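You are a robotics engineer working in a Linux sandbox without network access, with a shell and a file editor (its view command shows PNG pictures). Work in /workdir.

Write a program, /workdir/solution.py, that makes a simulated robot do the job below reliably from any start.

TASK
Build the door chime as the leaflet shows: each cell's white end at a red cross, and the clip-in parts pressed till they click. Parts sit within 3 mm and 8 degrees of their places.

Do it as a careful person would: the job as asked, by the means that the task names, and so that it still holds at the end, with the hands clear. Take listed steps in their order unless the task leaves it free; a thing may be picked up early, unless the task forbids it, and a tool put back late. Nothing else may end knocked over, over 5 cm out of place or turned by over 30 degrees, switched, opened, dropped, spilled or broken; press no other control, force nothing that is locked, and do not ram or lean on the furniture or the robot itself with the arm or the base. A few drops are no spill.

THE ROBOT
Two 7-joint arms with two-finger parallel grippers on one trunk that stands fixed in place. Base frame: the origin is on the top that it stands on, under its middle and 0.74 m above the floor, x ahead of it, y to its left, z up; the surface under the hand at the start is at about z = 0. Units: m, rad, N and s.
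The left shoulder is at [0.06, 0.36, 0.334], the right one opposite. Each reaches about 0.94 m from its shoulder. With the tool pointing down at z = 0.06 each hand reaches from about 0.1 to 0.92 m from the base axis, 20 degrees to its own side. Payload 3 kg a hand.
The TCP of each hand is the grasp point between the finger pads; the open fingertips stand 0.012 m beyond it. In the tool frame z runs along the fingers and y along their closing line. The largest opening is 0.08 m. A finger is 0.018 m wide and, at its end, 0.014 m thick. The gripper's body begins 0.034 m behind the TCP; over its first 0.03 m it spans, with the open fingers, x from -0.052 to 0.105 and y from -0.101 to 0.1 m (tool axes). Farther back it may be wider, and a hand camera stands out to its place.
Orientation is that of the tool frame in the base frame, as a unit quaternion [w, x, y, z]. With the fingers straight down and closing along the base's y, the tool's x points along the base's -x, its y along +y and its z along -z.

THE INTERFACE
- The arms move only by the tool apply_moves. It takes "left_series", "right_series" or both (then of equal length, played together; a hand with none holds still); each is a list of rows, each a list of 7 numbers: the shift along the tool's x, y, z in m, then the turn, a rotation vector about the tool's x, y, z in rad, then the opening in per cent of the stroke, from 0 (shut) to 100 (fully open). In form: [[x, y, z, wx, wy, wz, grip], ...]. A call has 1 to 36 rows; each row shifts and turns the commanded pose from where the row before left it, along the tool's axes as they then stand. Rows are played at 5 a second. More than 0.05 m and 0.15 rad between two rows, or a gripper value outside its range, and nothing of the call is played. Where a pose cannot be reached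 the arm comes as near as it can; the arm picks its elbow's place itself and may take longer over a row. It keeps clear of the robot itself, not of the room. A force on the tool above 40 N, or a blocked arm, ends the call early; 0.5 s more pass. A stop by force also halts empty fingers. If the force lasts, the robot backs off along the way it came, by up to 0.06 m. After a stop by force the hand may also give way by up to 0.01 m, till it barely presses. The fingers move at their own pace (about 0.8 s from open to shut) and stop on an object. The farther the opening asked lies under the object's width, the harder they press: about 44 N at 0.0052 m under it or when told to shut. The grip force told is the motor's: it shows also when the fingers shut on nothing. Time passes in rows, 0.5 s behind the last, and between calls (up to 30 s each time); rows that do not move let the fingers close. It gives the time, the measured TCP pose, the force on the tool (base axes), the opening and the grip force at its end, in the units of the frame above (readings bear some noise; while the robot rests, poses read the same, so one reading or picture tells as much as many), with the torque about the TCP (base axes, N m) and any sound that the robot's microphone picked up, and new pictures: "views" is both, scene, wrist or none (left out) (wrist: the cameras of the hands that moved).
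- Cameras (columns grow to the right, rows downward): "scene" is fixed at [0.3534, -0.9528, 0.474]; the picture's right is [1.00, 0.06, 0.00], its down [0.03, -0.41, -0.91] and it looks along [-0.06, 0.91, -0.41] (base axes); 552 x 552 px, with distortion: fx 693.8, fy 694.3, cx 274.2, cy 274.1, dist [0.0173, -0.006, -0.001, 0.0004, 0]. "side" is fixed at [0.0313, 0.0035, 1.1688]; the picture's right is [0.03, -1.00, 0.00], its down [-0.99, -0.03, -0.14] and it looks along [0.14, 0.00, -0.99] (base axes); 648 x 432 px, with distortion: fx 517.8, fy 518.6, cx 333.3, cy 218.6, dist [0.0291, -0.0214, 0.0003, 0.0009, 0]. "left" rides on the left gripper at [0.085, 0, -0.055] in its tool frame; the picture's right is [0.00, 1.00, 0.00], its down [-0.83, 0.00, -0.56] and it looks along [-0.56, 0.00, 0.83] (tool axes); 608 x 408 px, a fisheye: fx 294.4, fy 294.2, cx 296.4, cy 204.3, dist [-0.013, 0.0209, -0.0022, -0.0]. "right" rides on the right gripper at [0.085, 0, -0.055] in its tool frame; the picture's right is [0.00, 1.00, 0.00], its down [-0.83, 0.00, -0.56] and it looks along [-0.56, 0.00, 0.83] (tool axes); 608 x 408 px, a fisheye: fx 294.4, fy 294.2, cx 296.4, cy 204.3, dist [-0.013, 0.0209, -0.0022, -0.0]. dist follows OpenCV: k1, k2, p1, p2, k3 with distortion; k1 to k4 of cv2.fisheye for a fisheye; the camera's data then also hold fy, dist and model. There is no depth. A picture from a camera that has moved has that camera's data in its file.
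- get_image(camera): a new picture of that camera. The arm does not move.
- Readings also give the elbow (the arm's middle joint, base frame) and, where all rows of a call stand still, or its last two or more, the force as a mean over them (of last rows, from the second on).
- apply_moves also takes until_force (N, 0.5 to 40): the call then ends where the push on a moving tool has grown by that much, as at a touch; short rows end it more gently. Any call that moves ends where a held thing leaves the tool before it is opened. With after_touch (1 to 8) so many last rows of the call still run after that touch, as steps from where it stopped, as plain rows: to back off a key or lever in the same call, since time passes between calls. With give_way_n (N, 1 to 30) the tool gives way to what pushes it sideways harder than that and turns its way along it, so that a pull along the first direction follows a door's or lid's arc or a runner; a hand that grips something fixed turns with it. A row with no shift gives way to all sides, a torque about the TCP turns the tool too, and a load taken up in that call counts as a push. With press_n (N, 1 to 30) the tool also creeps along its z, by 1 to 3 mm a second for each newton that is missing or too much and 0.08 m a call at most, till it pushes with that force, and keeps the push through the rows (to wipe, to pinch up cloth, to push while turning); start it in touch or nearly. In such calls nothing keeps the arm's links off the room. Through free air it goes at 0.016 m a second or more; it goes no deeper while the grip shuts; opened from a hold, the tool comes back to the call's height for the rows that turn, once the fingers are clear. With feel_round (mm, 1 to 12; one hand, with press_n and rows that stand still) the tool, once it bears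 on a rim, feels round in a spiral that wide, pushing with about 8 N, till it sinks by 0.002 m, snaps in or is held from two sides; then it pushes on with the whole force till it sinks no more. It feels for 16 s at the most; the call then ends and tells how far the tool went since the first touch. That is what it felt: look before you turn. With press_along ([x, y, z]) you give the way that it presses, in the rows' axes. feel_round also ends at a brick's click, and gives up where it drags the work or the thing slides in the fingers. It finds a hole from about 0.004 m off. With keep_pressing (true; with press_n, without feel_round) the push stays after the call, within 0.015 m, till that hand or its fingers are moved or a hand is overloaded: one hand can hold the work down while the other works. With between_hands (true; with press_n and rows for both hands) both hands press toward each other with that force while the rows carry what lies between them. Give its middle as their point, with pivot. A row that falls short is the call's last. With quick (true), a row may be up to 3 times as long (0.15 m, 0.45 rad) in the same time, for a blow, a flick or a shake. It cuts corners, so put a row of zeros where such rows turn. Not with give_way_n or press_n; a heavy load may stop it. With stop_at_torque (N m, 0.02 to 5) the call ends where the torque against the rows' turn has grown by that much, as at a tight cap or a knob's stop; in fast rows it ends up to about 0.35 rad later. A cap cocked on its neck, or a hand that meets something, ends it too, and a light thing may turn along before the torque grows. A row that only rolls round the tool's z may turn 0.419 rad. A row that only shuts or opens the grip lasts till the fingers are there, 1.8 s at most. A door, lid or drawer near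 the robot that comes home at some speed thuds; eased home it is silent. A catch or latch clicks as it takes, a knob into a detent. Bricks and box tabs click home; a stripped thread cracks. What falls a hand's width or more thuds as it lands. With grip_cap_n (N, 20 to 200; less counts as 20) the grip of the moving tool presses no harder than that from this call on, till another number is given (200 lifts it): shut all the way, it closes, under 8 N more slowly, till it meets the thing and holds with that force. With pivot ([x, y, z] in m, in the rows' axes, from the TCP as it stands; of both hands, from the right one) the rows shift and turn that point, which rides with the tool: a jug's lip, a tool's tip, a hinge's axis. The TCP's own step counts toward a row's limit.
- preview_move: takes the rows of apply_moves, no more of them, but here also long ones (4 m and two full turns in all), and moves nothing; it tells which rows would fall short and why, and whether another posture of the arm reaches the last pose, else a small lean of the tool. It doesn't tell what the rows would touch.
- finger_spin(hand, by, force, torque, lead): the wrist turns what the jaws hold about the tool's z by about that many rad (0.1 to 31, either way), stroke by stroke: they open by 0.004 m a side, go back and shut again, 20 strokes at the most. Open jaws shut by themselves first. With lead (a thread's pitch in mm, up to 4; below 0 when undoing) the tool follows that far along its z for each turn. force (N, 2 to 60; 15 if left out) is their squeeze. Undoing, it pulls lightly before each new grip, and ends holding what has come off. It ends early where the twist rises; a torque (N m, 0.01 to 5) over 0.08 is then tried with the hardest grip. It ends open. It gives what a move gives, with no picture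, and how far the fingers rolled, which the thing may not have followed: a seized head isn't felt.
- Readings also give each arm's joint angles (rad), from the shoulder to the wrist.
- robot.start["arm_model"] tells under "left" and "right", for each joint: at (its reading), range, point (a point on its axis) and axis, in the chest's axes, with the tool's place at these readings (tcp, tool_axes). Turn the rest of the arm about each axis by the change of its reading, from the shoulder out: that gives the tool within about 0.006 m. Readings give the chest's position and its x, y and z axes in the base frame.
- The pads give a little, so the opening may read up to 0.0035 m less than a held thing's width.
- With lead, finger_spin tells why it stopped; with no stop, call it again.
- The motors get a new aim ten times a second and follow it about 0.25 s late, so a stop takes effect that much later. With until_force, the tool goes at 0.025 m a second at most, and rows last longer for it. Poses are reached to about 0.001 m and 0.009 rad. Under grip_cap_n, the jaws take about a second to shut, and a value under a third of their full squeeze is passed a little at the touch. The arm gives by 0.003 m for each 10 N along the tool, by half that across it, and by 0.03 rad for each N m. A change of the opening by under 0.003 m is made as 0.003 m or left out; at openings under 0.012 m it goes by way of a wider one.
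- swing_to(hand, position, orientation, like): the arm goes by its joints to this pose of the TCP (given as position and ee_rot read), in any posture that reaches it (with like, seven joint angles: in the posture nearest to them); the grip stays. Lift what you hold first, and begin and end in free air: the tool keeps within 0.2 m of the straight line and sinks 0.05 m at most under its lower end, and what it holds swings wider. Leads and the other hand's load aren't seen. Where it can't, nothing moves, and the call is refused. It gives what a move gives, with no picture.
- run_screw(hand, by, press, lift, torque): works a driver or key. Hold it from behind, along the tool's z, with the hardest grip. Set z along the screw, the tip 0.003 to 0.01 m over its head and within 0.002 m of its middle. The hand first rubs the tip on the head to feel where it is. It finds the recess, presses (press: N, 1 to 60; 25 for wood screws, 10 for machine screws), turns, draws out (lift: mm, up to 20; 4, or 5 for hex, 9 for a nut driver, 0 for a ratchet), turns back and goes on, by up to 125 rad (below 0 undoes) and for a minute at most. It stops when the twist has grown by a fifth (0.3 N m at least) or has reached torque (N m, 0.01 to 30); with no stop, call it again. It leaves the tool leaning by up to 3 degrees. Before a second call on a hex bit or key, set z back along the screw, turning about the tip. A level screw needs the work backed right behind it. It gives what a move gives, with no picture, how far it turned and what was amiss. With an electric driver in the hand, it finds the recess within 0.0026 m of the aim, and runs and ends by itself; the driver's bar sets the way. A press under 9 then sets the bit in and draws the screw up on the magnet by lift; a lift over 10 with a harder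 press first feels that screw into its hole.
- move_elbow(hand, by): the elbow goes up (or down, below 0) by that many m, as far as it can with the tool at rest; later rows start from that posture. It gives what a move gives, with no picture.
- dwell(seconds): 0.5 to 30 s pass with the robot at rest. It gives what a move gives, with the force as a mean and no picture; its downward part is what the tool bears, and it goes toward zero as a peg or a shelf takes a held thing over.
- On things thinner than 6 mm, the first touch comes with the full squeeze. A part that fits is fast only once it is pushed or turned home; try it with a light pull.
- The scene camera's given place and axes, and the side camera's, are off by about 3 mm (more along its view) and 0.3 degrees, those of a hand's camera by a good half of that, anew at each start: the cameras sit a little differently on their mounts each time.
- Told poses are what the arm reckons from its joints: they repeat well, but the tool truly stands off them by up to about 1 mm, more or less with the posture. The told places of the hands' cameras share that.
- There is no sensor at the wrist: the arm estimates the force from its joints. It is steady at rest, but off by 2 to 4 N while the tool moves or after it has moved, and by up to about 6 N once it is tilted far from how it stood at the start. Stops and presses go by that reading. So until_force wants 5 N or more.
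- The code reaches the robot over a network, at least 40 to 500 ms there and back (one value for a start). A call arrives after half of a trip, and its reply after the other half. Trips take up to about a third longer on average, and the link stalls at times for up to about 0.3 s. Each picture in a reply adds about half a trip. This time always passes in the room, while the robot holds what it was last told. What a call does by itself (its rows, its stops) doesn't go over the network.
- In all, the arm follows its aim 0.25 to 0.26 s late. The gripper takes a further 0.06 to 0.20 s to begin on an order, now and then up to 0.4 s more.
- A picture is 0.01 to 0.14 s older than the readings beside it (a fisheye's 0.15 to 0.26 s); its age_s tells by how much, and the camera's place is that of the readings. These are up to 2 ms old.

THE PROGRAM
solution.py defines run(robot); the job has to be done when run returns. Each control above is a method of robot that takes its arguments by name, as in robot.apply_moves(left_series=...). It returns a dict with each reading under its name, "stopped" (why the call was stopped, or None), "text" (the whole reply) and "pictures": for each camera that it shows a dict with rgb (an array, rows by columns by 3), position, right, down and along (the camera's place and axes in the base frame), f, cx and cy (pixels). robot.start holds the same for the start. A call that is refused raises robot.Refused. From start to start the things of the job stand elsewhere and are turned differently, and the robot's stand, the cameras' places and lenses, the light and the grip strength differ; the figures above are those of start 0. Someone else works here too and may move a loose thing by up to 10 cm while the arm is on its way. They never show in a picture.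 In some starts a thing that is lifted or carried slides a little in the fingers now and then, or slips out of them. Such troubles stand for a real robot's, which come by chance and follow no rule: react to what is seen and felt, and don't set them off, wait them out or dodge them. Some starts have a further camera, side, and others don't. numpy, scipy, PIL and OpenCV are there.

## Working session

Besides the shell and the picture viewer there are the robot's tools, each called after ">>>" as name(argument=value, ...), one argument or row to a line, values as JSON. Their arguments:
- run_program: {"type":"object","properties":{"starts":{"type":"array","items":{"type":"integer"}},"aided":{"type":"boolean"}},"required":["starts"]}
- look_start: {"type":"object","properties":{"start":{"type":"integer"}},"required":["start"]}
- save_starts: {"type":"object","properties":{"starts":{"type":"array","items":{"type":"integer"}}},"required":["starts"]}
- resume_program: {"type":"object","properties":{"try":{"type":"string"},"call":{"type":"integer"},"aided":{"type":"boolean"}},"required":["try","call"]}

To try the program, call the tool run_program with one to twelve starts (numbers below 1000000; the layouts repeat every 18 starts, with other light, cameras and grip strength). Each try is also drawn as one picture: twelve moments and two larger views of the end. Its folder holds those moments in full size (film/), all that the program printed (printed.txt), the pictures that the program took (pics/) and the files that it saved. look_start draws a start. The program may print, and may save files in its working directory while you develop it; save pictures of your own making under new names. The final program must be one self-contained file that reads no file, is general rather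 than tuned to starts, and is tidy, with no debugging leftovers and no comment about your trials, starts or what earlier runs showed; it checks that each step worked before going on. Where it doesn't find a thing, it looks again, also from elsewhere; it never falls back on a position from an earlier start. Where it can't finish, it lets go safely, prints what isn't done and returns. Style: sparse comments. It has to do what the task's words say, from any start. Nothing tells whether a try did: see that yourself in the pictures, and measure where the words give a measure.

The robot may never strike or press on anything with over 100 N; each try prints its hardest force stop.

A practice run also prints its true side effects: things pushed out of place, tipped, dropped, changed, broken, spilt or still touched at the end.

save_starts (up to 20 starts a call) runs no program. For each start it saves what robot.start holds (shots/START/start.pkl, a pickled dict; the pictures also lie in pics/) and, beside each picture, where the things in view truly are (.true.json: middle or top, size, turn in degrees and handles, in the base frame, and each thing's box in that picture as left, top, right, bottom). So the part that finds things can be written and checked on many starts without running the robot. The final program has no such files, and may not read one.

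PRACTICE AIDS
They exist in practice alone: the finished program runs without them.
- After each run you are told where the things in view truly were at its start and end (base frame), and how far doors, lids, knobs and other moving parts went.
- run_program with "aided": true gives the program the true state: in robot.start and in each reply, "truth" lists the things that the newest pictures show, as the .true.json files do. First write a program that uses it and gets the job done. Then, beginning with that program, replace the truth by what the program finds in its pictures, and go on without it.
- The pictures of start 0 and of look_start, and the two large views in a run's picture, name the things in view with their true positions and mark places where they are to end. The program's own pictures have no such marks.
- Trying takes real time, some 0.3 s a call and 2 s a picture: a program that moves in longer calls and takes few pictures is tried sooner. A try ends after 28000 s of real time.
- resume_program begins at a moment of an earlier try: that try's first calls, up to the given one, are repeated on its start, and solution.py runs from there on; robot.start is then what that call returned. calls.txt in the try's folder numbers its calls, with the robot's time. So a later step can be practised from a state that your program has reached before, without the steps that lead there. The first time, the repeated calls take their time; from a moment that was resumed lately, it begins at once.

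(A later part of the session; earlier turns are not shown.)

```bash
cd /workdir && cat src/h_bench.py
```

```text
# ---------------------------------------------------------------- what is where

class Part:
    """A loose part. checked: seen from close by; sigma: how its pose may vary; jammed: it stands too high in its seat.

    in_hand: its pose in the holding tool's frame; shown: that pose as the hand's camera last had it."""

    def __init__(self, kind, pose, sigma=ON_TABLE):
        self.kind, self.pose, self.sigma = kind, pose, sigma
        self.checked, self.jammed, self.setbacks = False, False, 0
        self.in_hand = self.shown = None

    @property
    def centre(self):
        return apply(self.pose, self.kind.centre)

    @property
    def on_edge(self):
        """Whether it is a bar that stands upright, as in its rack."""
        return self.kind in BARS and self.pose[2, 2] > 0.8

    def distance(self, place):
        return bulk_box(self.kind.shape, self.pose).distances(place[None]).min()


def bulk_box(shape, pose, margin=0.0):
    return Boxes.around([(shape.corners.min(0), shape.corners.max(0))], pose, margin)


def leaflet_boxes(pose):
    """The leaflet's sloping front, its back, and the wall behind the table; before it is found, wherever these may be."""
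    if pose is None:
        return Boxes.around([((0.42, -2, 0), (1.5, 2, 0.27)), ((0.69, -2, 0), (1.5, 2, 2))])
    slope = pose @ frame(axes=rot(np.arctan2(265, 145) * EX))
    return (Boxes.around([((-0.21, 0, -0.05), (0.21, 0.302, 0))], slope)
            + Boxes.around([((-0.21, 0.06, 0), (0.21, 0.195, 0.1)), ((-0.21, 0.1, 0), (0.21, 0.195, 0.17))], pose)
            + Boxes.around([((0.11, -2, 0), (0.5, 2, 2))], frame(apply(pose, (0, 0.0965, 0)))))


def holder_boxes(part):
    """The tray under a cell, or the rack under a bar."""
    if part.kind is CELL:
        return Boxes.around([((-0.045, -0.02, -TRAY_FLOOR), (0.045, 0.02, 0.006))], part.pose)
    return Boxes.around([((x - 0.009, -0.027, -RACK_FLOOR), (x + 0.009, 0.027, 0.009)) for x in (0.05, -0.05)], part.pose)


class Bench:
    """All that is known about the things on the table."""

    def __init__(self, robot):
        self.arms = [Arm(robot, side) for side in ("left", "right")]
        self.plate = self.leaflet = self.free = self.last_aim = None
        self.last_seen, self.refuted = {}, []
        self.loose, self.seated, self.holders = [], [], []
        self.clutter = [Boxes.around([((0.1, -2, 0), (1.5, 2, 0.06))])]

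    def built(self):
        return [] if self.plate is None else [(PLATE, self.plate)] + [(kind.shape, self.plate @ seat) for kind, seat in self.seated]

    def scene(self, without=None):
        """The (shape, pose) of each known thing."""
        things = self.built() + [(part.kind.shape, part.pose) for part in self.loose if part is not without]
        things += [(arm.held.kind.shape, arm.pose @ arm.held.in_hand) for arm in self.arms if arm.held and arm.held is not without]
        return things + ([] if self.leaflet is None else [(LEAFLET, self.leaflet)])

    def room(self, arm, without=None, planning=False):
        detail = bulk = sum(self.holders + self.clutter, Boxes.around([]))
        things = [(shape, pose, 0.0) for shape, pose in self.built()]
        things += [(part.kind.shape, part.pose, (1 if part.checked else 3) * MM) for part in self.loose if part is not without]
        for shape, pose, margin in things:
            detail, bulk = detail + Boxes.around(shape.bounds, pose, margin), bulk + bulk_box(shape, pose, margin)
        other = self.other(arm)
        return Room(arm.chain, detail, bulk, leaflet_boxes(self.leaflet), other.chain.links(other.parking if planning else other.angles), planning)

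    def other(self, arm):
        return self.arms[1 - self.arms.index(arm)]

    def arms_for(self, place):
        """The arms, the one that works more easily at that place first."""
        return sorted(self.arms, key=lambda arm: arm.strain(place) + 0.08 * arm.parked())

    def spots(self, room, near):
        """Free places on the table at which to put a part down, the handiest first."""
        clearance = room.bulk.distances(self.free + 0.02 * EZ).min(1)
        strain = np.min([arm.strain(self.free) for arm in self.arms], 0)
        cramped = np.maximum(0.2 - TRUNK.distances(self.free + 0.02 * EZ).min(1), 0)
        costs = 0.4 * np.linalg.norm(self.free - near, axis=1) + strain + 3 * cramped - 3 * np.minimum(clearance, 0.13)
        spots = []
        for index in np.argsort(costs):
            if clearance[index] > 0.06 and len(spots) < 6 and all(np.linalg.norm(self.free[index] - spot) > 0.12 for spot in spots):
                spots.append(self.free[index])
        return spots

    def missing(self):
        """The kinds of which fewer parts are known than the chime has."""
        known = [part.kind for part in self.loose + [arm.held for arm in self.arms if arm.held]] + [kind for kind, _ in self.seated]
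        return [kind for kind, count in KIT.items() if known.count(kind) < count]

    def clearances(self, places, parts=()):
        """How far places on the table are from the robot, the leaflet, the plate and those parts; 0 if out of reach."""
        boxes = TRUNK + leaflet_boxes(self.leaflet) + bulk_box(PLATE, self.plate)
        boxes = sum([bulk_box(part.kind.shape, part.pose) for part in parts], boxes)
        near = (np.linalg.norm(places - self.plate[:3, 3], axis=-1) < 0.8) & (places[..., 0] > 0.03)
        clearances = np.zeros(near.shape)
        for box in range(len(boxes.centres)):
            distances = boxes[[box]].distances(places[near] * [1, 1, 0] + 0.01 * EZ)[:, 0]
            clearances[near] = np.minimum(clearances[near], distances) if box else distances
        return clearances

    def chart_table(self, views):
        """Finds the parts, what holds them, the other things that stand about, and the free places."""
        self.clutter = []
        self.notice_bars(views)
        self.notice(views)
        self.holders = [holder_boxes(part) for part in self.loose if part.kind is CELL or part.on_edge]
        chart = table_chart()
        wood, shown = bare(views, chart.points, [(LEAFLET, self.leaflet)])
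        self.clutter = find_clutter(chart, shown & ~wood & (self.clearances(chart.points, self.loose) > 0.015))
        free = chart.morph(chart.morph(wood, cv2.MORPH_CLOSE, 0.024), cv2.MORPH_ERODE, 0.1)
        free &= (np.linalg.norm(chart.points - self.plate[:3, 3], axis=-1) < 0.62) & (chart.points[..., 0] > 0.1)
        self.free = chart.points[::10, ::10][free[::10, ::10]]

    def misleads(self, place):
        """Whether a closer look has twice found nothing there."""
        return sum(np.linalg.norm(place - other) < 0.03 for other in self.refuted) > 1

    def notice_bars(self, views):
        """Adds the bars that the views show standing in their rack."""
        for kind in BARS:
            chart = table_chart(RACK_FLOOR + 2 * kind.body[2])
            allowed = (self.clearances(chart.points, self.loose) > 0.02) & (np.linalg.norm(chart.points - self.plate[:3, 3], axis=-1) < 0.65)
            score, top = find_bar(views, kind, chart, np.arange(0, 180, 1.5), [(LEAFLET, self.leaflet)], allowed)
            if score > 0.35:
                self.loose.append(Part(kind, top @ under_top(kind)))

    def notice_fallen_bar(self, view, kind, near):
        found = find_fallen_bar([view], kind, near, self.scene())
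        if found and not self.misleads(apply(found[0], kind.centre)):
            self.loose.append(Part(kind, found[0], ASKEW))

    def gone(self, view, part):
        points = apply(part.pose, part.kind.centre + part.kind.body * (np.indices((5, 5, 5)).reshape(3, -1).T - 2) / 3)
        sights, pixels = points - view.pose[:3, 3], view.project(points)
        depth, behind, _ = view.render(unit(sights), self.scene(part))
        seen = view.covers(pixels) & (behind != UNKNOWN) & (depth > np.linalg.norm(sights, axis=1))
        columns, rows = np.round(pixels[seen]).astype(int).T
        own = np.isin(view.paints[rows, columns], part.kind.shape.paint)
        return seen.mean() > 0.7 and np.linalg.norm(sights[0]) < 0.45 and own.mean() < 0.04

    def supports(self, kind, place):
        """The heights at which a part may lie there, each with how level it then lies."""
        foot = place[None] * [1, 1, 0]
        if bulk_box(PLATE, self.plate).distances(foot).min() == 0:
            return [(floor, ASKEW) for floor in (2 * MM, PLATE_TOP + 3 * MM, PLATE_TOP + 15 * MM, PLATE_TOP + 30 * MM)]
        in_tray = kind is CELL and (not self.holders or any(holder.distances(foot).min() == 0 for holder in self.holders))
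        return [(TRAY_FLOOR * in_tray, ON_TABLE), (4 * MM, ASKEW)]

    def recognise(self, views, paint, place, without=None):
        """The sighting of a part of that paint which explains the views best, or None."""
        sightings = []
        for kind in [kind for kind in KIT if kind.paint == paint]:
            for floor, sigma in self.supports(kind, place):
                if not any(sighting.kind is kind and sighting.quality > 0.7 for sighting in sightings):
                    sight = place - views[-1].pose[:3, 3]
                    middle = place + sight * (floor + 0.015 - place[2]) / sight[2]
                    sighting = identify(views, kind, middle, self.scene(without), floor, sigma, without and without.pose)
                    sightings += [sighting] if sighting and sighting.good() else []
        return max(sightings, key=lambda sighting: sighting.worth, default=None)

    def notice(self, views, anything=False):
        """Forgets the parts that the views show to be gone, and adds those that they show anew: the missing ones, or any."""
        def wanted():
            return [kind for kind in KIT if kind not in BARS and (anything or kind in self.missing())]
        self.loose = [part for part in self.loose if part.kind in BARS or not any(self.gone(view, part) for view in views)]
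        hints, tried = [], []
        for view in views if wanted() else []:
            expected = view.expected(self.scene())
            for kind in wanted():
                fallen = [np.unique(kind.shape.paint)] * (kind in self.last_seen)
                hints += [(distance, place, kind.paint, view) for paints in [[kind.paint], *fallen] for distance, place in blobs(view, kind, paints, expected)]
        for distance, place, paint, view in sorted(hints, key=lambda hint: (hint[2] == GREY, hint[0])):
            taken = [TRUNK] + [bulk_box(part.kind.shape, part.pose, 7 * MM) for part in self.loose if paint in (part.kind.paint, GREY)]
            taken += self.clutter if distance > 0.25 else []
            if (paint not in [kind.paint for kind in wanted()] or np.linalg.norm(place - self.plate[:3, 3]) > 0.7 or self.misleads(place)
                    or any(boxes.distances(place[None]).min() < 5 * MM for boxes in taken)
                    or any(seen is view and np.linalg.norm(place - other) < 0.01 for other, seen in tried)):
                continue
            tried.append((place, view))
            sighting = self.recognise([view], paint, place)
            if sighting and (paint in [kind.paint for kind in self.missing()] or (sighting.sigma is ON_TABLE and sighting.quality > 0.7)):
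                self.loose.append(Part(sighting.kind, sighting.pose, sighting.sigma))
```

```bash
cd /workdir && ls /tmp/fk/4b0 | head -5; ls /tmp/fk/4b0 | wc -l; cat show.py; cat dev.py | head -80; grep -n "FALL" -B12 -A40 fake.py | sed -n 1,110p
```

```text
S.py
log.txt
v000.pkl
v001.pkl
v002.pkl
123
from dev import *
import sys
ims=[]
for f in sys.argv[2:]:
    v=loadv(f'runs/{sys.argv[1]}/v{int(f):03d}.pkl'); im=draw(v,[],1,gamma=0.9); cv2.putText(im,f,(5,25),0,.8,(0,255,255),2); ims.append(im)
save('v/a.png',grid(ims,3))
import glob,os,pickle,sys
_g={}
def load_src(parts='abcdefghijkl'):
    code=''.join(open(f).read() for f in sorted(glob.glob('/workdir/src/*.py')) if os.path.basename(f)[0] in parts)
    open('/tmp/S.py','w').write(code)
    sys.path.insert(0,'/tmp'); sys.dont_write_bytecode=True
    import S; return S
S=load_src()
globals().update({k:v for k,v in vars(S).items() if not k.startswith('__')})
def pic(f):
    d=pickle.load(open(f,'rb')); return list(d['pictures'].values())[0]
def save(f,im): cv2.imwrite(f,np.ascontiguousarray(np.clip(im,0,255).astype(np.uint8)[...,::-1]))
def draw(view,items,k=3,centre=None,size=(200,150),gamma=0.8,raw=False):
    """items: (outline,pose)"""
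    if centre is None: x0,y0,size=0,0,view.image.shape[1::-1]
    else: x0,y0=int(centre[0]-size[0]/2),int(centre[1]-size[1]/2)
    M=np.array([[k,0,-x0*k+(k-1)/2],[0,k,-y0*k+(k-1)/2]],float)
    im=cv2.warpAffine(view.image,M,(int(size[0]*k),int(size[1]*k)),flags=cv2.INTER_CUBIC)
    im=(255*(np.clip(im,0,255)/255)**gamma).astype(np.uint8)
    for o,pose in items:
        p=view.project(apply(pose,o.points))@M[:,:2].T+M[:,2]
        ok=np.ones(len(p),bool) if raw else (np.abs(o.misfit(pose))<1)&(o.strength>0.2)
        for q,g in zip(p,ok): cv2.circle(im,(int(q[0]*16),int(q[1]*16)),14,(0,255,255) if g else (255,0,255),-1,cv2.LINE_AA,4)
    return im
def grid(ims,n):
    ims=list(ims)
    while len(ims)%n: ims.append(ims[0]*0)
    return np.vstack([np.hstack(ims[i:i+n]) for i in range(0,len(ims),n)])
np.set_printoptions(precision=2,suppress=True,linewidth=160)
def loadv(f):
    d=pickle.load(open(f,'rb')); v=View.__new__(View); v.image=d['image'].astype(np.float32)
    for k in ('focal','centre','dist','tool','mount'): setattr(v,k,d[k])
    v.hand=hand_shape(d['width']); v.d=d; return v
KINDS={k.name:k for k in KIT}
def scene_of(v,skip=None):
    d=v.d; L=[(PLATE,d['plate'])]+[(KINDS[n].shape,d['plate']@s) for n,s in d['seated']]+[(KINDS[n].shape,p) for i,(n,p) in enumerate(d['loose']) if i!=skip]
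    return L
def overlay(v,shape,poses,others,k=4,size=(130,110)):
    c=v.project(apply(poses[0],shape.middle)); out=[draw(v,[],k,c,size,0.6)]
    for p in poses:
        o=Outline(v,shape,p,others,3.0); o.search(p,2); out.append(draw(v,[(o,p)],k,c,size,0.6))
    return out
def mm(s): return '[%s | %s]'%(' '.join('%5.1f'%x for x in s[:3]*1e3),' '.join('%5.1f'%x for x in s[3:]/DEG))
128-                    r.held[k]=p; p.in_hand=L; p.state='held'; r.w[k]=width-r.rng.uniform(.0005,.002); r.log('grasp',p.kind.name,'pad %.2f'%inside); return
129-        r.w[k]=aim
130-    def release(r,k,dropped=False):
131-        S=r.S; p,r.held[k]=r.held[k],None
132-        if p in r.held.values(): return
133-        goal,h=r.seat_near(p,p.pose,.004 if p.kind in S.BARS else .0018)
134-        if p.state=='seated': p.pose=goal; return
135-        if goal is not None and not dropped:
136-            clip=p.kind.clips; p.pose=S.shifted(goal,.0025*clip*S.EZ); p.state='perched' if clip else 'seated'; r.log('released in seat',p.kind.name,p.state); return
137-        low=S.Boxes.around(p.kind.shape.bounds,p.pose).lowest().min(); up=S.up_axis(p.pose); c=p.centre
138-        along=S.EX if abs(up[0])<.5 else S.EY; a=p.pose[:3,:3]@along; yaw=np.arctan2(a[1],a[0])
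139-        if low>.012 and p.kind in S.BARS and not hasattr(p,'fell2') and r.rng.random()<.7:
140:            p.fell2=True; mode=r.rng.integers(3); r.log('BARFALL',mode); p.state='loose'
141-            if mode<2: p.pose=p.kind.resting(S.EY,yaw+r.rng.normal(0,.05),c+[r.rng.choice([-.013,.013]),r.rng.normal(0,.004),0],.015); return
142-            spot=r.free_spot(c,.25,p); p.pose=p.kind.resting(S.EZ,yaw+r.rng.normal(0,.5),spot); p.floor=0; return
143-        if low>.012:
144:            r.log('FALL',p.kind.name,low); up=p.kind.rests[r.rng.integers(len(p.kind.rests))]; yaw+=r.rng.normal(0,.7)
145-            for rad in (.05,.1,.2,.3):
146-                spot=r.free_spot(c,rad,p)
147-                if spot is not None: c=spot; break
148-            r.st['heard']='thud'
149-        p.pose=p.kind.resting(up,yaw,c,S.RACK_FLOOR*(p.kind in S.BARS and up[2]>.5 and low>.003)); p.state='loose'
150-    def mishaps(r,k,dt):
151-        S=r.S; p=r.held[k]; T=r.tool(k)
152-        if p and p.state=='held' and T[2,3]>.07:
153-            if 's' in r.faults and r.rng.random()<dt/25:
154-                step=np.r_[0,0,-r.rng.uniform(.001,.004),0,0,0]; step[:3]=T[:3,:3].T@step[:3]; step[1]=0; step[4]=r.rng.normal(0,.05); p.in_hand=S.nudged(p.in_hand,step); r.log('SLIDE',p.kind.name,step)
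155-            if ('d' in r.faults and r.rng.random()<dt/70) or ('b' in r.faults and p.kind in S.BARS and not hasattr(p,'fell')):
156-                p.fell=True
157-                r.release(k,True); r.w[k]=0.0; r.st['stopped']='the held thing left the tool'; return True
158-        if p and 'p' in r.faults and not hasattr(r,'shoved') and np.linalg.norm((T[:3,3]-r.plate[:3,3])[:2])<.2 and T[2,3]>.09 and sum(q.state=='seated' for q in r.parts)>=r.rng.integers(4):
159-            r.shoved=True; new=S.nudged(r.plate,np.r_[r.rng.uniform(.02,.05),r.rng.uniform(-.06,.06),0,0,0,r.rng.normal(0,.2)]); r.log('PLATE MOVED',S.step_between(r.plate,new))
160-            for q in r.parts:
161-                if q.state=='seated': q.pose=new@S.inverse(r.plate)@q.pose
162-            r.plate=new
163-        if not p and 'm' in r.faults and r.rng.random()<dt/25:
164-            near=[p for p in r.parts if p.state=='loose' and p.kind not in S.BARS+(S.CELL,) and .03<np.linalg.norm(p.centre-T[:3,3])<.12]
165-            if near:
166-                p=near[0]; c=r.free_spot(p.centre,.1,p)
167-                if c is not None: r.log('MOVED',p.kind.name,c-p.centre); p.pose=S.nudged(p.pose,np.r_[(c-p.centre)[:2],0,0,0,r.rng.normal(0,.3)])
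168-    def apply_moves(r,views='none',until_force=None,quick=False,**kw):
169-        S=r.S; r.begin(); k='left' if 'left_series' in kw else 'right'; rows=np.array(kw.pop(k+'_series')); assert not kw,kw
170-        f=3 if quick else 1
171-        if not 0<len(rows)<=36 or np.linalg.norm(rows[:,:3],axis=1).max()>.05*f or np.linalg.norm(rows[:,3:6],axis=1).max()>.15*f: raise r.Refused('row too long')
172-        T=r.tool(k); r.st['clock']+=.8
173-        for row in rows:
174-            dt=max(.2,np.linalg.norm(row[:3])/.025 if until_force else 0)
175-            if abs(row[6]*.0008-r.w[k])>.003 and not(r.held[k] and row[6]==0):
176-                if not row[:6].any(): dt+=.6
177-                r.grip(k,row[6]*.0008)
178-            r.st['clock']+=dt
179-            goal=T@S.frame(row[:3],S.rot(row[3:6])); obst=r.obstacles([r.held[k]])
180-            for P in S.line(T,goal,.0005 if until_force else .01,.1):
181-                p=r.held[k]; down=P[2,3]<r.tool(k)[2,3]-1e-6
182-                if p and until_force and down:
183-                    seat,h=r.seat_near(p,P@p.in_hand)
184-                    if seat is not None and p.kind.clips and h<.0025 and p.state=='held':
--
223-            if hit: r.log('COLLISION in swing',hit,T[:3,3])
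224-            if r.held[k]: r.held[k].pose=T@r.held[k].in_hand
225-        r.mishaps(k,dt); return r.rep(k)
226-if __name__=='__main__':
227-    s=int(sys.argv[1]); faults=sys.argv[2] if len(sys.argv)>2 else '-'; seed=int(sys.argv[3]) if len(sys.argv)>3 else 0
228-    d=f'/tmp/fk/{s}{faults}{seed}'; os.makedirs(d,exist_ok=True); T=things(s); things=lambda s:T
229-    os.chdir(d); S=load(); r=Fake(S,s,faults,seed*100+s); t=time.time()
230-    if os.environ.get('ONLY'):
231-        keep=eval(os.environ['ONLY']); left=S.Builder.steps_left
232-        S.Builder.steps_left=lambda b:[st for st in left(b) if [i for i,(k,p) in enumerate(S.STEPS) if p is st[1]][0] in keep]
233-    S.run(r)
234-    log=open('log.txt').read()
235:    print('RESULT',s,faults,seed,'seated',sum(p.state=='seated' for p in r.parts),'clock %.0f real %.0f'%(r.st['clock'],time.time()-t),{w:log.count(w) for w in('no way','refused','preview','again','COLLISION','JOINT LIMIT','FALL','MOVED','SLIDE','[v') if w in log})
```

```bash
cd /workdir && export OMP_NUM_THREADS=1 && cat > x.py <<'E'
from dev import *
ims=[]
for f in (59,60,61,62,63,87):
    v=loadv(f'/tmp/fk/4b0/v{f:03d}.pkl'); im=draw(v,[],1,gamma=0.9); cv2.putText(im,str(f),(5,25),0,.8,(0,255,255),2); ims.append(im)
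save('v/a.png',grid(ims,3))
E
python x.py
```

```text
(no output)
```

View /workdir/v/a.png

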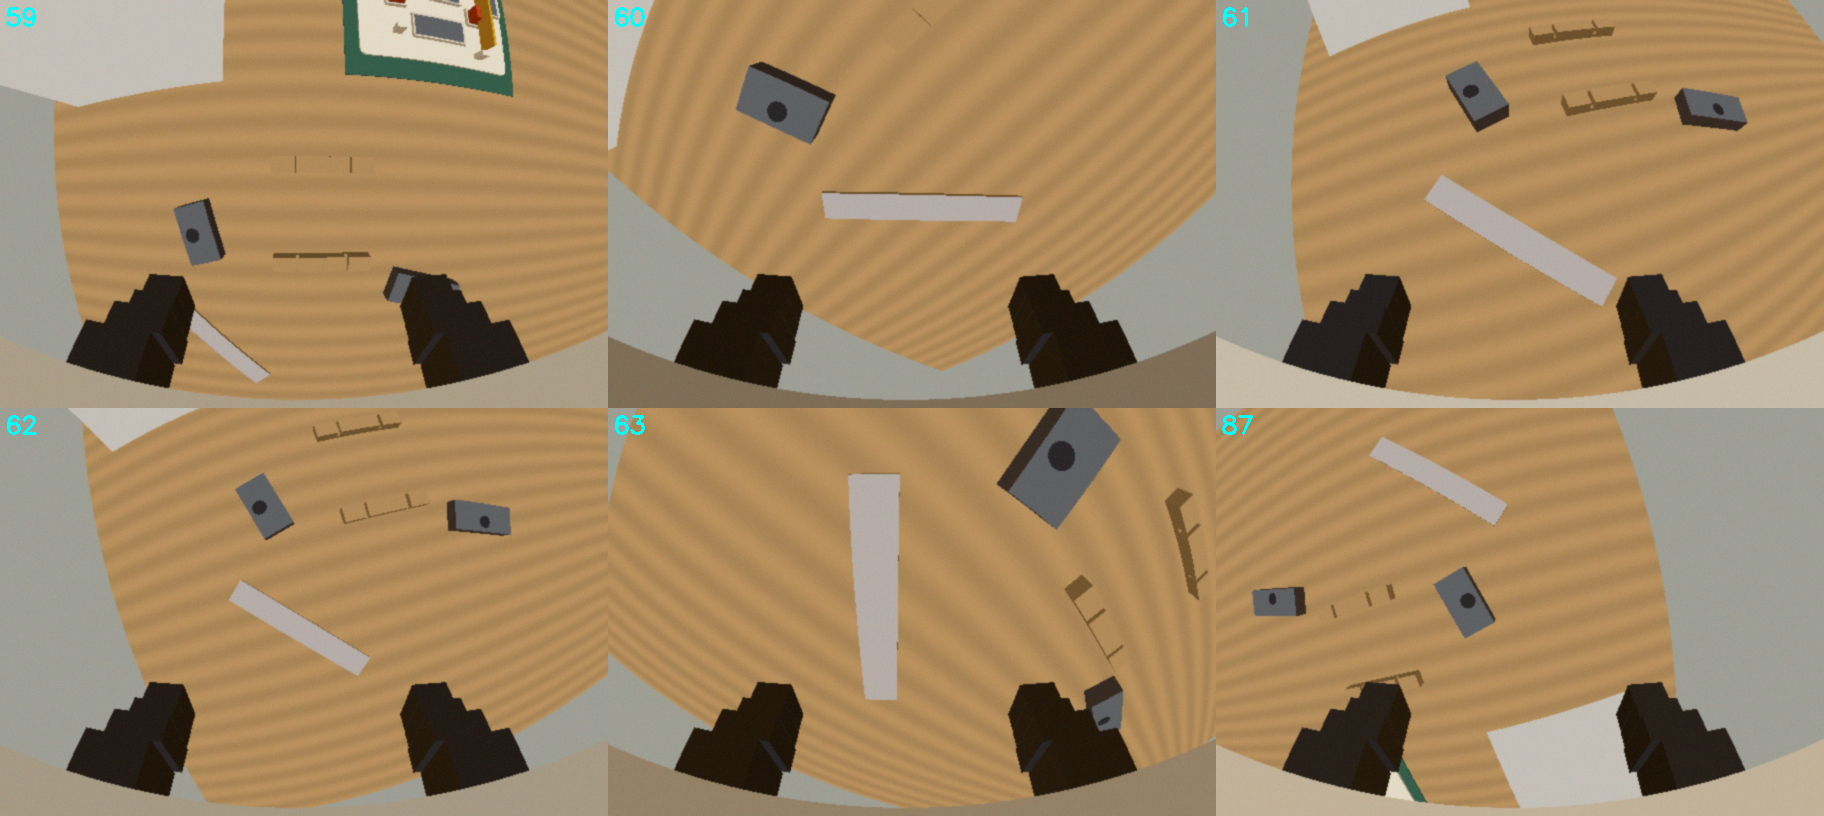

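```bash
cd /workdir && export OMP_NUM_THREADS=1 && python - <<'E'
from ed import sub
sub('c_xchart.py',"""    return chart.search([averaged(glints, shown), shown.any(0) & allowed], strip, yaws)""","""    inside = np.linalg.norm(chart.offsets, axis=-1) < (chart.middle - 2) * chart.cell
    return chart.search([averaged(glints, shown), shown.any(0) & allowed & inside], strip, yaws)""")
E
W=170 ./lg.sh /tmp/fk/16b2/log.txt | grep -n "long tone" | head -3;  W=170 ./lg.sh /tmp/fk/16b2/log.txt | awk '/long tone/{f=1} f' | head -120
```

```text
134: 412.7 move long tone bar right (399.2 255.0 19.0 mm) (0 0 1) -> (245.5 -30.0 18.0 mm) (0 0 1) True
137: 426.9       FAKE grasp long tone bar pad 0.45
177: 572.8       FAKE grasp long tone bar pad 0.18
 412.7 move long tone bar right (399.2 255.0 19.0 mm) (0 0 1) -> (245.5 -30.0 18.0 mm) (0 0 1) True
 422.7 locate [0.7 -0.7 0.0 mm | 0.0 0.0 0.2 deg] 1   [v051] r
 426.9 at part [-0.0 -0.0 -0.0 mm | 0.0 -0.0 0.0 deg]
 426.9       FAKE grasp long tone bar pad 0.45
 428.5 width -0.000709
 428.5       FAKE BARFALL 1
 429.7    stop: the held thing left the tool | F [0.0, 0.0, 0.0] z 73.5 w 0.0
 429.7 PRINT the right arm stopped: the held thing left the tool; trying again
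 444.4 fallen 0.939 True <0.953> (411.5 252.8 25.0 mm) 6.21e-15   [v052] l
 450.4 fallen 0.927 True <0.965 0.978> (413.0 253.1 17.3 mm) 0   [v054] l
 455.2 locate [-0.0 -1.0 0.0 mm | 0.0 0.0 -0.2 deg] 0.997   [v055] l
 455.2 move short tone bar left (450.0 255.0 19.0 mm) (0 0 1) -> (345.5 -29.8 18.0 mm) (0 0 1) True
 464.8 locate [0.2 -0.0 0.0 mm | 0.0 0.0 0.0 deg] 0.997   [v056] l
 469.2 at part [-0.0 0.0 0.0 mm | 0.0 -0.0 0.0 deg]
 469.2       FAKE grasp short tone bar pad 0.45
 470.8 width -0.00163
 470.8       FAKE FALL short tone bar 0.0435
 472.0    stop: the held thing left the tool | heard: thud | F [0.0, 0.0, 0.0] z 73.5 w 0.0
 472.0 PRINT the left arm stopped: the held thing left the tool; trying again
 476.2 fallen 0.646 True <0.673> (490.6 417.4 25.0 mm) -1.24e-15   [v057] l
 482.5 fallen 0.753 True <0.877 0.878> (497.2 430.4 3.7 mm) 0.295   [v059] l
 489.5 locate [-0.2 -0.2 -0.0 mm | -0.0 0.0 0.1 deg] 1   [v060] l
 489.5       FAKE touch table
 492.7    stop: force | F [0.0, 0.0, 0.0] z 12.5 w 40.0
 492.7 at part [0.0 -0.0 1.0 mm | -0.0 -0.0 -0.0 deg]
 492.7       FAKE grasp short tone bar pad 0.18
 494.3 width -0.00188
 509.2 taker [-0.0 0.0 -0.0 mm | -0.0 0.0 -0.0 deg]   [v062] r
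 509.2       FAKE grasp short tone bar pad 0.45
 510.8 taker 0.00196 0.0241
 529.4 plate [-0.5 -0.1 -0.2 mm | -0.0 -0.0 -0.0 deg] 0.949   [v063] r
 533.7 bar down [0.0 -0.0 6.0 mm | 0.0 -0.0 -0.0 deg]
 533.7       FAKE released in seat short tone bar seated
 537.6 plate [-0.2 -0.0 -0.5 mm | -0.0 -0.0 -0.0 deg] 0.933   [v064] r
 537.6       FAKE touch short tone bar
 541.6    stop: force | F [0.0, 0.0, 0.0] z 56.0 w 0.0
 541.6 push 15 [0.0 -0.0 -0.3 mm | 0.0 -0.0 0.0 deg] False
 544.4 plate [0.2 0.1 -0.2 mm | -0.0 0.0 0.0 deg] 0.939   [v065] r
 544.4       FAKE touch short tone bar
 548.3    stop: force | F [0.0, 0.0, 0.0] z 56.0 w 0.0
 548.3 push 15 [0.0 0.0 -0.3 mm | -0.0 -0.0 0.0 deg] False
 569.5 locate [0.3 -0.3 0.3 mm | 0.3 0.2 0.1 deg] 0.983   [v066] l
 572.8 at part [0.0 0.0 -0.0 mm | 0.0 0.0 -0.0 deg]
 572.8       FAKE grasp long tone bar pad 0.18
 574.4 width -0.000823
 589.3 taker [-0.0 -0.0 -0.0 mm | -0.0 0.0 -0.0 deg]   [v068] r
 589.3       FAKE grasp long tone bar pad 0.45
 590.9 taker 0.00246 0.0252
 604.6 plate [0.1 0.2 0.1 mm | -0.0 -0.0 0.1 deg] 0.942   [v069] r
 608.9 bar down [-0.0 -0.0 6.0 mm | 0.0 0.0 -0.0 deg]
 608.9       FAKE FALL long tone bar 0.024
 611.1    stop: None | heard: thud | F [0.0, 0.0, 0.0] z 104.0 w 7.0
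 615.7    preview would fall short: another posture
 615.7    preview would fall short: another posture
 615.7    preview would fall short: another posture
 615.7    preview would fall short: another posture
 621.0 plate [-0.3 -0.0 -0.2 mm | -0.0 -0.0 0.0 deg] 0.919   [v070] r
 625.6 push 15 [-0.0 -0.0 -6.0 mm | 0.0 -0.0 -0.0 deg] False
 634.5 plate [0.2 0.0 0.1 mm | -0.0 -0.0 0.0 deg] 0.923   [v071] r
 639.0 push 15 [0.0 0.0 -6.0 mm | 0.0 0.0 -0.0 deg] False
 640.2 PRINT the long tone bar is not home; trying again
 648.0 plate [0.3 -0.8 0.4 mm | -0.0 -0.0 -0.1 deg] 0.95   [v072] r
 658.1 fallen 0.837 False <0.743 0.549> (345.6 -13.8 22.7 mm) 1.22   [v074] r
 658.1     . toward  cpu 20.4 True
 658.1 PRINT no way to bring the long tone bar to its place; trying again
 685.5 PRINT no way to bring the long tone bar to its place; trying again
 689.6 PRINT no way to bring the long tone bar to its place; trying again
 693.7 PRINT no way to bring the long tone bar to its place; trying again
 697.8 PRINT no way to bring the long tone bar to its place; trying again
 701.8 PRINT no way to bring the long tone bar to its place; trying again
 705.9 PRINT no way to bring the long tone bar to its place; trying again
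 705.9 PRINT Stopped, as no way to bring the long tone bar to its place. Not fitted: long tone bar.
```

```bash
cd /workdir && W=170 ./lg.sh /tmp/fk/1b1/log.txt | awk '/long tone/{f=1} f' | head -150
```

```text
 413.5 move long tone bar left (450.8 506.0 19.0 mm) (0 0 1) -> (295.0 220.1 18.0 mm) (0 0 1) True
 431.6 locate [-0.5 -1.5 0.0 mm | 0.0 0.0 0.0 deg] 1   [v049] l
 435.7 at part [-0.0 -0.0 0.0 mm | 0.0 -0.0 -0.0 deg]
 435.7       FAKE grasp long tone bar pad 0.45
 437.3 width -0.000955
 437.3       FAKE BARFALL 1
 438.5    stop: the held thing left the tool | F [0.0, 0.0, 0.0] z 73.5 w 0.0
 438.5 PRINT the left arm stopped: the held thing left the tool; trying again
 442.8 fallen 0.939 True <0.952> (462.8 506.0 25.0 mm) -1.24e-15   [v050] l
 449.5 fallen 0.926 True <0.967 0.977> (463.2 508.6 17.2 mm) -6.34e-14   [v052] l
 453.4 locate [0.0 -0.8 0.0 mm | 0.0 0.0 0.0 deg] 0.997   [v053] l
 453.4 move short tone bar left (500.0 505.2 19.0 mm) (0 0 1) -> (395.0 220.1 18.0 mm) (0 0 1) True
 457.7 locate [0.0 -0.2 0.0 mm | 0.0 0.0 0.0 deg] 0.997   [v054] l
 461.7 at part [-0.0 -0.0 0.0 mm | 0.0 0.0 -0.0 deg]
 461.7       FAKE grasp short tone bar pad 0.45
 463.3 width -0.00185
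 463.3       FAKE FALL short tone bar 0.0435
 464.5    stop: the held thing left the tool | heard: thud | F [0.0, 0.0, 0.0] z 73.5 w 0.0
 464.5 PRINT the left arm stopped: the held thing left the tool; trying again
 468.8 fallen 0.62 True <0.671> (618.6 517.7 25.0 mm) -1.24e-15   [v055] l
 477.9 fallen 0.724 True <0.875 0.878> (628.2 523.9 3.7 mm) -1.65e-14   [v057] l
 487.0 locate [-0.2 0.1 0.0 mm | -0.0 0.0 0.0 deg] 1   [v058] l
 487.0       FAKE touch table
 490.2    stop: force | F [0.0, 0.0, 0.0] z 12.5 w 40.0
 490.2 at part [0.0 -0.0 1.0 mm | -0.0 0.0 0.0 deg]
 490.2       FAKE grasp short tone bar pad 0.18
 491.8 width -0.00168
 517.8 taker [-0.0 0.0 0.0 mm | -0.0 0.0 -0.0 deg]   [v060] r
 517.8       FAKE grasp short tone bar pad 0.45
 519.4 taker 0.00131 0.0243
 529.8 plate [-0.0 -0.2 -0.1 mm | 0.0 -0.0 0.1 deg] 0.95   [v061] r
 533.9 bar down [0.0 -0.0 6.0 mm | 0.0 -0.0 -0.0 deg]
 533.9       FAKE released in seat short tone bar seated
 560.2 plate [0.0 0.1 0.2 mm | 0.0 0.0 -0.1 deg] 0.924   [v062] l
 560.2       FAKE touch short tone bar
 563.9    stop: force | F [0.0, 0.0, 0.0] z 56.0 w 0.0
 563.9 push 15 [0.0 0.0 -0.3 mm | -0.0 -0.0 -0.0 deg] False
 570.9 plate [0.1 -0.1 0.2 mm | -0.0 0.0 -0.0 deg] 0.943   [v063] l
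 570.9       FAKE touch short tone bar
 574.6    stop: force | F [0.0, 0.0, 0.0] z 56.0 w 0.0
 574.6 push 15 [-0.0 0.0 -0.3 mm | -0.0 -0.0 0.0 deg] False
 594.8 locate [0.1 -0.2 0.3 mm | -0.2 1.5 0.1 deg] 1   [v064] l
 597.8 at part [-0.0 0.0 0.0 mm | -0.0 0.0 -0.0 deg]
 597.8       FAKE grasp long tone bar pad 0.18
 599.4 width -0.000615
 617.0 taker [-0.0 0.0 -0.0 mm | -0.0 0.0 -0.0 deg]   [v066] r
 617.0       FAKE grasp long tone bar pad 0.45
 618.6 taker 0.00167 0.0254
 625.5    preview would fall short: another posture
 625.5    preview would fall short: another posture
 629.9 plate [-0.1 0.2 0.2 mm | 0.0 -0.0 0.1 deg] 0.936   [v067] r
 633.9 bar down [0.0 0.0 6.0 mm | -0.0 0.0 -0.0 deg]
 633.9       FAKE FALL long tone bar 0.024
 636.1    stop: None | heard: thud | F [0.0, 0.0, 0.0] z 104.0 w 7.0
 659.8 plate [0.0 -0.0 -0.1 mm | -0.0 0.0 -0.1 deg] 0.918   [v068] l
 664.1 push 15 [0.0 -0.0 -6.0 mm | -0.0 -0.0 -0.0 deg] False
 680.0 plate [0.1 -0.1 -0.0 mm | -0.0 0.0 -0.0 deg] 0.939   [v069] l
 684.3 push 15 [-0.0 0.0 -6.0 mm | 0.0 0.0 -0.0 deg] False
 685.5 PRINT the long tone bar is not home; trying again
 686.5       FAKE JOINT LIMIT
 686.5       FAKE JOINT LIMIT
 696.7 plate [-0.2 0.1 -0.1 mm | 0.0 0.0 -0.0 deg] 0.92   [v070] l
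 710.1 fallen 0.768 True <0.328 0.964> (101.7 160.0 11.3 mm) 5.76   [v072] r
 717.1 locate [2.1 -3.3 0.2 mm | -4.3 1.7 1.1 deg] 0.779   [v073] r
 717.1       FAKE touch table
 720.1    stop: force | F [0.0, 0.0, 0.0] z 15.9 w 40.0
 720.1 at part [-0.0 0.0 3.4 mm | 0.0 0.0 0.0 deg]
 720.1 PRINT the fingers met something on their way to the long tone bar; trying again
 741.0 fallen 0.862 True <0.977 0.98> (118.1 137.2 2.7 mm) 0.699   [v076] r
 748.7 locate [-0.2 0.1 -0.0 mm | -0.0 -0.0 0.1 deg] 1   [v077] r
 748.7       FAKE touch table
 752.0    stop: force | F [0.0, 0.0, 0.0] z 12.5 w 40.0
 752.0 at part [0.0 0.0 1.0 mm | -0.0 0.0 -0.0 deg]
 752.0       FAKE grasp long tone bar pad 0.18
 753.6 width -0.00157
 769.4 taker [-0.0 0.0 -0.0 mm | 0.0 0.0 0.0 deg]   [v079] l
 769.4       FAKE grasp long tone bar pad 0.45
 771.0 taker 0.00177 0.0244
 773.6       FAKE COLLISION in swing long tone bar (303.8 -47.7 196.7 mm)
 773.6       FAKE COLLISION in swing long tone bar (293.5 -51.6 173.9 mm)
 773.6       FAKE COLLISION in swing long tone bar (284.5 -57.5 153.6 mm)
 795.6 plate [0.1 -0.1 -0.1 mm | -0.0 0.0 0.0 deg] 0.936   [v080] l
 799.7 bar down [0.0 -0.0 6.0 mm | -0.0 -0.0 -0.0 deg]
 799.7       FAKE released in seat long tone bar seated
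 809.8 plate [0.1 -0.0 -0.0 mm | -0.0 0.0 -0.0 deg] 0.938   [v081] l
 809.8       FAKE touch long tone bar
 813.5    stop: force | F [0.0, 0.0, 0.0] z 56.0 w 0.0
 813.5 push 15 [-0.0 0.0 -0.3 mm | 0.0 -0.0 -0.0 deg] False
 822.0 plate [-0.0 0.1 -0.1 mm | -0.0 0.0 0.0 deg] 0.914   [v082] l
 822.0       FAKE touch long tone bar
 825.7    stop: force | F [0.0, 0.0, 0.0] z 56.0 w 0.0
 825.7 push 15 [-0.0 -0.0 -0.3 mm | -0.0 -0.0 0.0 deg] False
 826.9 PRINT The door chime is built.
```

```bash
cd /workdir && grep -n "def seat_near" -A16 fake.py; cat src/b_models.py
```

```text
95:    def seat_near(r,p,pose,side=.0018):
96-        S=r.S
97-        for kind,seat in S.STEPS:
98-            if kind is p.kind:
99-                for tw in kind.twins:
100-                    goal=r.plate@seat@tw; d=pose[:3,3]-goal[:3,3]
101-                    turn=S.turn_between(kind,pose,goal) if kind is S.CELL else S.gap(pose,goal)[1]
102-                    if np.abs(d@goal[:3,:2]).max()<side and -.02<d[2]<.014 and turn<.2: return goal,d[2]
103-        return None,None
104-    def obstacles(r,without=()):
105-        S=r.S; L=[('plate',S.PLATE,r.plate)]+[('fixed',*f) for f in r.fixed[:-1]]+[(p.kind.name,p.kind.shape,p.pose) for p in r.parts if p not in without]
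106-        return [(n,S.Boxes.around(sh.bounds,po),sh,po) for n,sh,po in L]+[('leaflet',S.leaflet_boxes(r.leaflet),None,None)]
107-    def touching(r,k,T,obst):
108-        S=r.S; p=r.held[k]; boxes=S.hand_boxes(round(r.w[k],4)).carried(T[None])
109-        if p:
110-            goal,h=r.seat_near(p,T@p.in_hand)
111-            if goal is None: boxes=boxes+S.Boxes.around(p.kind.shape.bounds,T@p.in_hand,-.0004)


# ---------------------------------------------------------------- the kit and the hand (sizes in mm)

# Each paint as seen on a top face and on a side face, with the picture balanced on the table's wood.
COLOURS = {
    "unknown": ((128, 128, 128), (128, 128, 128)), "wood": ((170, 130, 80), (95, 68, 34)),
    "mat": ((45, 85, 65), (28, 50, 35)), "white": ((225, 215, 192), (135, 116, 90)),
    "grey": ((86, 88, 90), (42, 32, 25)), "black": ((34, 31, 32), (27, 18, 7)),
    "red": ((188, 58, 24), (102, 26, 3)), "green": ((37, 123, 54), (21, 62, 11)),
    "yellow": ((218, 167, 18), (146, 104, 3)), "blue": ((27, 83, 163), (24, 45, 82)),
    "copper": ((185, 84, 17), (118, 48, 3)), "brass": ((200, 150, 25), (120, 75, 12)),
    "steel": ((175, 165, 160), (108, 78, 34)),
}
PAINTS = list(COLOURS)
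UNKNOWN, WOOD, MAT, WHITE, GREY = range(5)
SHADES = np.array(list(COLOURS.values()), float)
CAMERA = frame((0.085, 0, -0.055), rot(-34.3 * DEG * EY) @ rot(90 * DEG * EZ))
FINGERTIP = 12.3 * MM
PLATE_TOP = 7 * MM
RACK_FLOOR, TRAY_FLOOR = 6 * MM, 4 * MM


def pocket(u, v, half_u, half_v, rim=6.0, lined=True):
    prisms = []
    for side in (1, -1):
        profile = [(0, 0), (2.6, 0), (2.6, rim), (1.5, rim), (0, rim - 1.5)]
        prisms.append(Prism([(v + side * (half_v + out), z) for out, z in profile], 0, about(half_u + 2.6, u), "white"))
        prisms.append(Prism([(z, u + side * (half_u + out)) for out, z in profile], 1, about(half_v + 2.6, v), "white"))
    return prisms + lined * [block(about(half_u, u), about(half_v, v), (0, rim - 1.5), "grey", solid=False)]


def plate_shape():
    arc = [(112 + 8 * np.cos(angle), 84 + 8 * np.sin(angle)) for angle in np.radians([0, 30, 60, 90])]
    half = arc + [(-x, y) for x, y in arc[::-1]]
    prisms = [Prism(half + [(-x, -y) for x, y in half], 2, (-3, 0), "white"),
              block(about(142), about(107), (-7, -5), "mat", traced=False, solid=False),
              block(about(7, 83), about(4.6), (0, 27), "white"), block(about(4, 83), about(2.5), (27, 36), "white")]
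    for u, v, half_u, half_v in [(-79, 0, 12, 30), (-27, 0, 12, 30), (19, 0, 7, 24), (0, 77, 31, 10), (0, -77, 42, 10)]:
        prisms += pocket(u, v, half_u + 0.3, half_v + 0.3)
    for side in (1, -1):
        prisms += pocket(side * 46.9, 50, 8.3, 9.3) + pocket(side * 55.2, -50, 8.3, 9.3) + pocket(83, side * 21, 25.5, 13.3, 9.0, False)
        prisms += [block(about(3, side * u), about(5, v), (0, 18), "white") for u, v in ((89, 50), (104, -50))]
        prisms += [block(about(0.5, 83 + end), about(5, side * 21), (8, 18), "steel", traced=False) for end in (26.4, -26.4)]
        for u, half_u, half_v, paint in ((15, 6.9, 1.8, "red"), (15, 1.8, 6.9, "red"), (-15, 6, 1.8, "black")):
            prisms.append(block(about(half_u, 83 + side * u), about(half_v, side * 21), (0, 0.05), paint, solid=False))
    return Shape(prisms)


def hand_shape(opening):
    """The hand with some margin, as it hides things from its own camera."""
    half = opening / 2 / MM
    prisms = [block(about(27), about(104), (-110, -32), "unknown")]
    for side in (1, -1):
        prisms.append(block(about(10.5), (side * (half - 1), side * (half + 15)), (-6.5, 14), "unknown"))
        shank = [(side * (half + y), z) for y, z in ((2, -5), (16, 2), (29, -24), (29, -34), (8, -34))]
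        prisms.append(Prism(shank, 0, about(12), "unknown"))
    return Shape(prisms)


class Kind:
    """A sort of part. Its origin is the middle of its underside as it sits in the chime.

    body: the half sizes of the box in which the fingers take it; rests: the axes that may point up, the likeliest
    first; seat_grip: the closing axis and the height of the grasp point for putting it in; let_go: how far above
    its seat it is released."""

    def __init__(self, name, prisms, paint, body, rests, seat_grip, bevel=0.0, reversible=True, clips=True, let_go=0.0):
        self.name, self.shape, self.paint, self.clips = name, Shape(prisms, bevel), PAINTS.index(paint), clips
        self.body = np.array(body) * MM
        self.centre = self.body[2] * EZ
        self.rests, self.seat_axis, self.seat_height = rests, seat_grip[0], seat_grip[1] * MM
        self.let_go = let_go * MM
        self.top = max(high[2] for low, high in self.shape.bounds if low[1] < 14 * MM and high[1] > -14 * MM)
        self.twins = [np.eye(4)] + reversible * [frame(axes=yawed(np.pi))]

    def resting(self, up, yaw, place, floor=0.0):
        """Its pose with that axis up and its centre over the place."""
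        along = EX if abs(up[0]) < 0.5 else EY
        axes = yawed(yaw, np.array([along, np.cross(up, along), up]))
        height = floor + self.centre @ up - (self.shape.corners @ up).min()
        return frame(np.r_[place[:2], height] - axes @ self.centre, axes)


def resonator(name, half):
    prisms = [block(about(half), about(10), (0, 34), "grey"), rod(1, (22, 0), 7.5, about(10.05), "black", solid=False)]
    return Kind(name, prisms, "grey", (half, 10, 17), (EY, EZ, EX, -EZ), (1, 26), 0.85)


def tone_bar(name, half, paint):
    return Kind(name, [block(about(half), about(1.5), (0, 26), paint)], paint, (half, 1.5, 13), (EY,), (1, 30), clips=False, let_go=6)


COIL = Kind("coil", [block(about(12), about(30), (0, 6.6), "black"), rod(1, (20, 0), 11.4, about(22), "copper"),
                     block(about(11.8), (22, 26), (6.6, 32.5), "black"), block(about(11.8), (-26, -22), (6.6, 32.5), "black"),
                     rod(1, (20, 0), 2.3, about(42), "steel", 8, traced=False)],
            "copper", (12, 26, 16.25), (EX, EZ, -EZ), (0, 24))
TERMINAL = Kind("terminal block", [block(about(7), about(24), (0, 20), "green")]
                + [rod(2, (0, y), 3.7, (20, 22), "steel", 10, traced=False) for y in (-15, 0, 15)],
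                "green", (7, 24, 11), (EX, EZ, -EZ, EY), (0, 20.5), 0.5)
CELL = Kind("cell", [rod(0, (0, 13), 13, (-24.6, 11.5), "blue", 24), rod(0, (0, 13), 13, (11.5, 24.3), "white", 24)],
            "blue", (25, 13, 13), (EZ, EX, -EX), (0, 32), 0.5, reversible=False, clips=False)
STRAP = Kind("strap", [block(about(9), (side * 2.8, side * 32), (0, 12), "yellow") for side in (1, -1)]
             + [block((side * 4.3, side * 9), about(2.8), (0, 12), "yellow") for side in (1, -1)],
             "yellow", (9, 32, 6), (EZ, EX, EY), (0, 14.5), 0.4)
MOUNT = Kind("bar mount", [block(about(8), about(9), (0, 11), "red")]
             + [Prism([(side * y, z) for y, z in ((1.75, 11), (9, 11), (9, 23), (3.75, 23), (1.75, 21))], 0, about(8), "red")
                for side in (1, -1)],
             "red", (8, 9, 11.5), (EX, EZ, EY, -EZ), (0, 21))
SHORT_RESONATOR, LONG_RESONATOR = resonator("short resonator", 31), resonator("long resonator", 42)
SHORT_BAR, LONG_BAR = tone_bar("short tone bar", 85, "steel"), tone_bar("long tone bar", 100, "brass")
BARS = (SHORT_BAR, LONG_BAR)
PLATE = plate_shape()
LEAFLET = Shape([Prism([(0, 0), (193, 0), (145, 265)], 0, about(210), "unknown")])

# The leaflet's steps in order: the part, its place on the plate and its turn there.
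STEPS = [(kind, frame(np.array(place) * MM, yawed(turn))) for kind, place, turn in [
    (COIL, (-79, 0, 0), 0), (COIL, (-27, 0, 0), 0), (TERMINAL, (19, 0, 0), 0),
    (CELL, (83, 21, 0), 0), (CELL, (83, -21, 0), np.pi), (STRAP, (83, 0, 27), 0),
    (LONG_RESONATOR, (0, -77, 0), 0), (SHORT_RESONATOR, (0, 77, 0), 0),
    (MOUNT, (55.2, -50, 0), 0), (MOUNT, (-55.2, -50, 0), 0), (MOUNT, (46.9, 50, 0), 0), (MOUNT, (-46.9, 50, 0), 0),
    (LONG_BAR, (0, -50, 11), 0), (SHORT_BAR, (0, 50, 11), 0)]]
KIT = collections.Counter(kind for kind, _ in STEPS)
```

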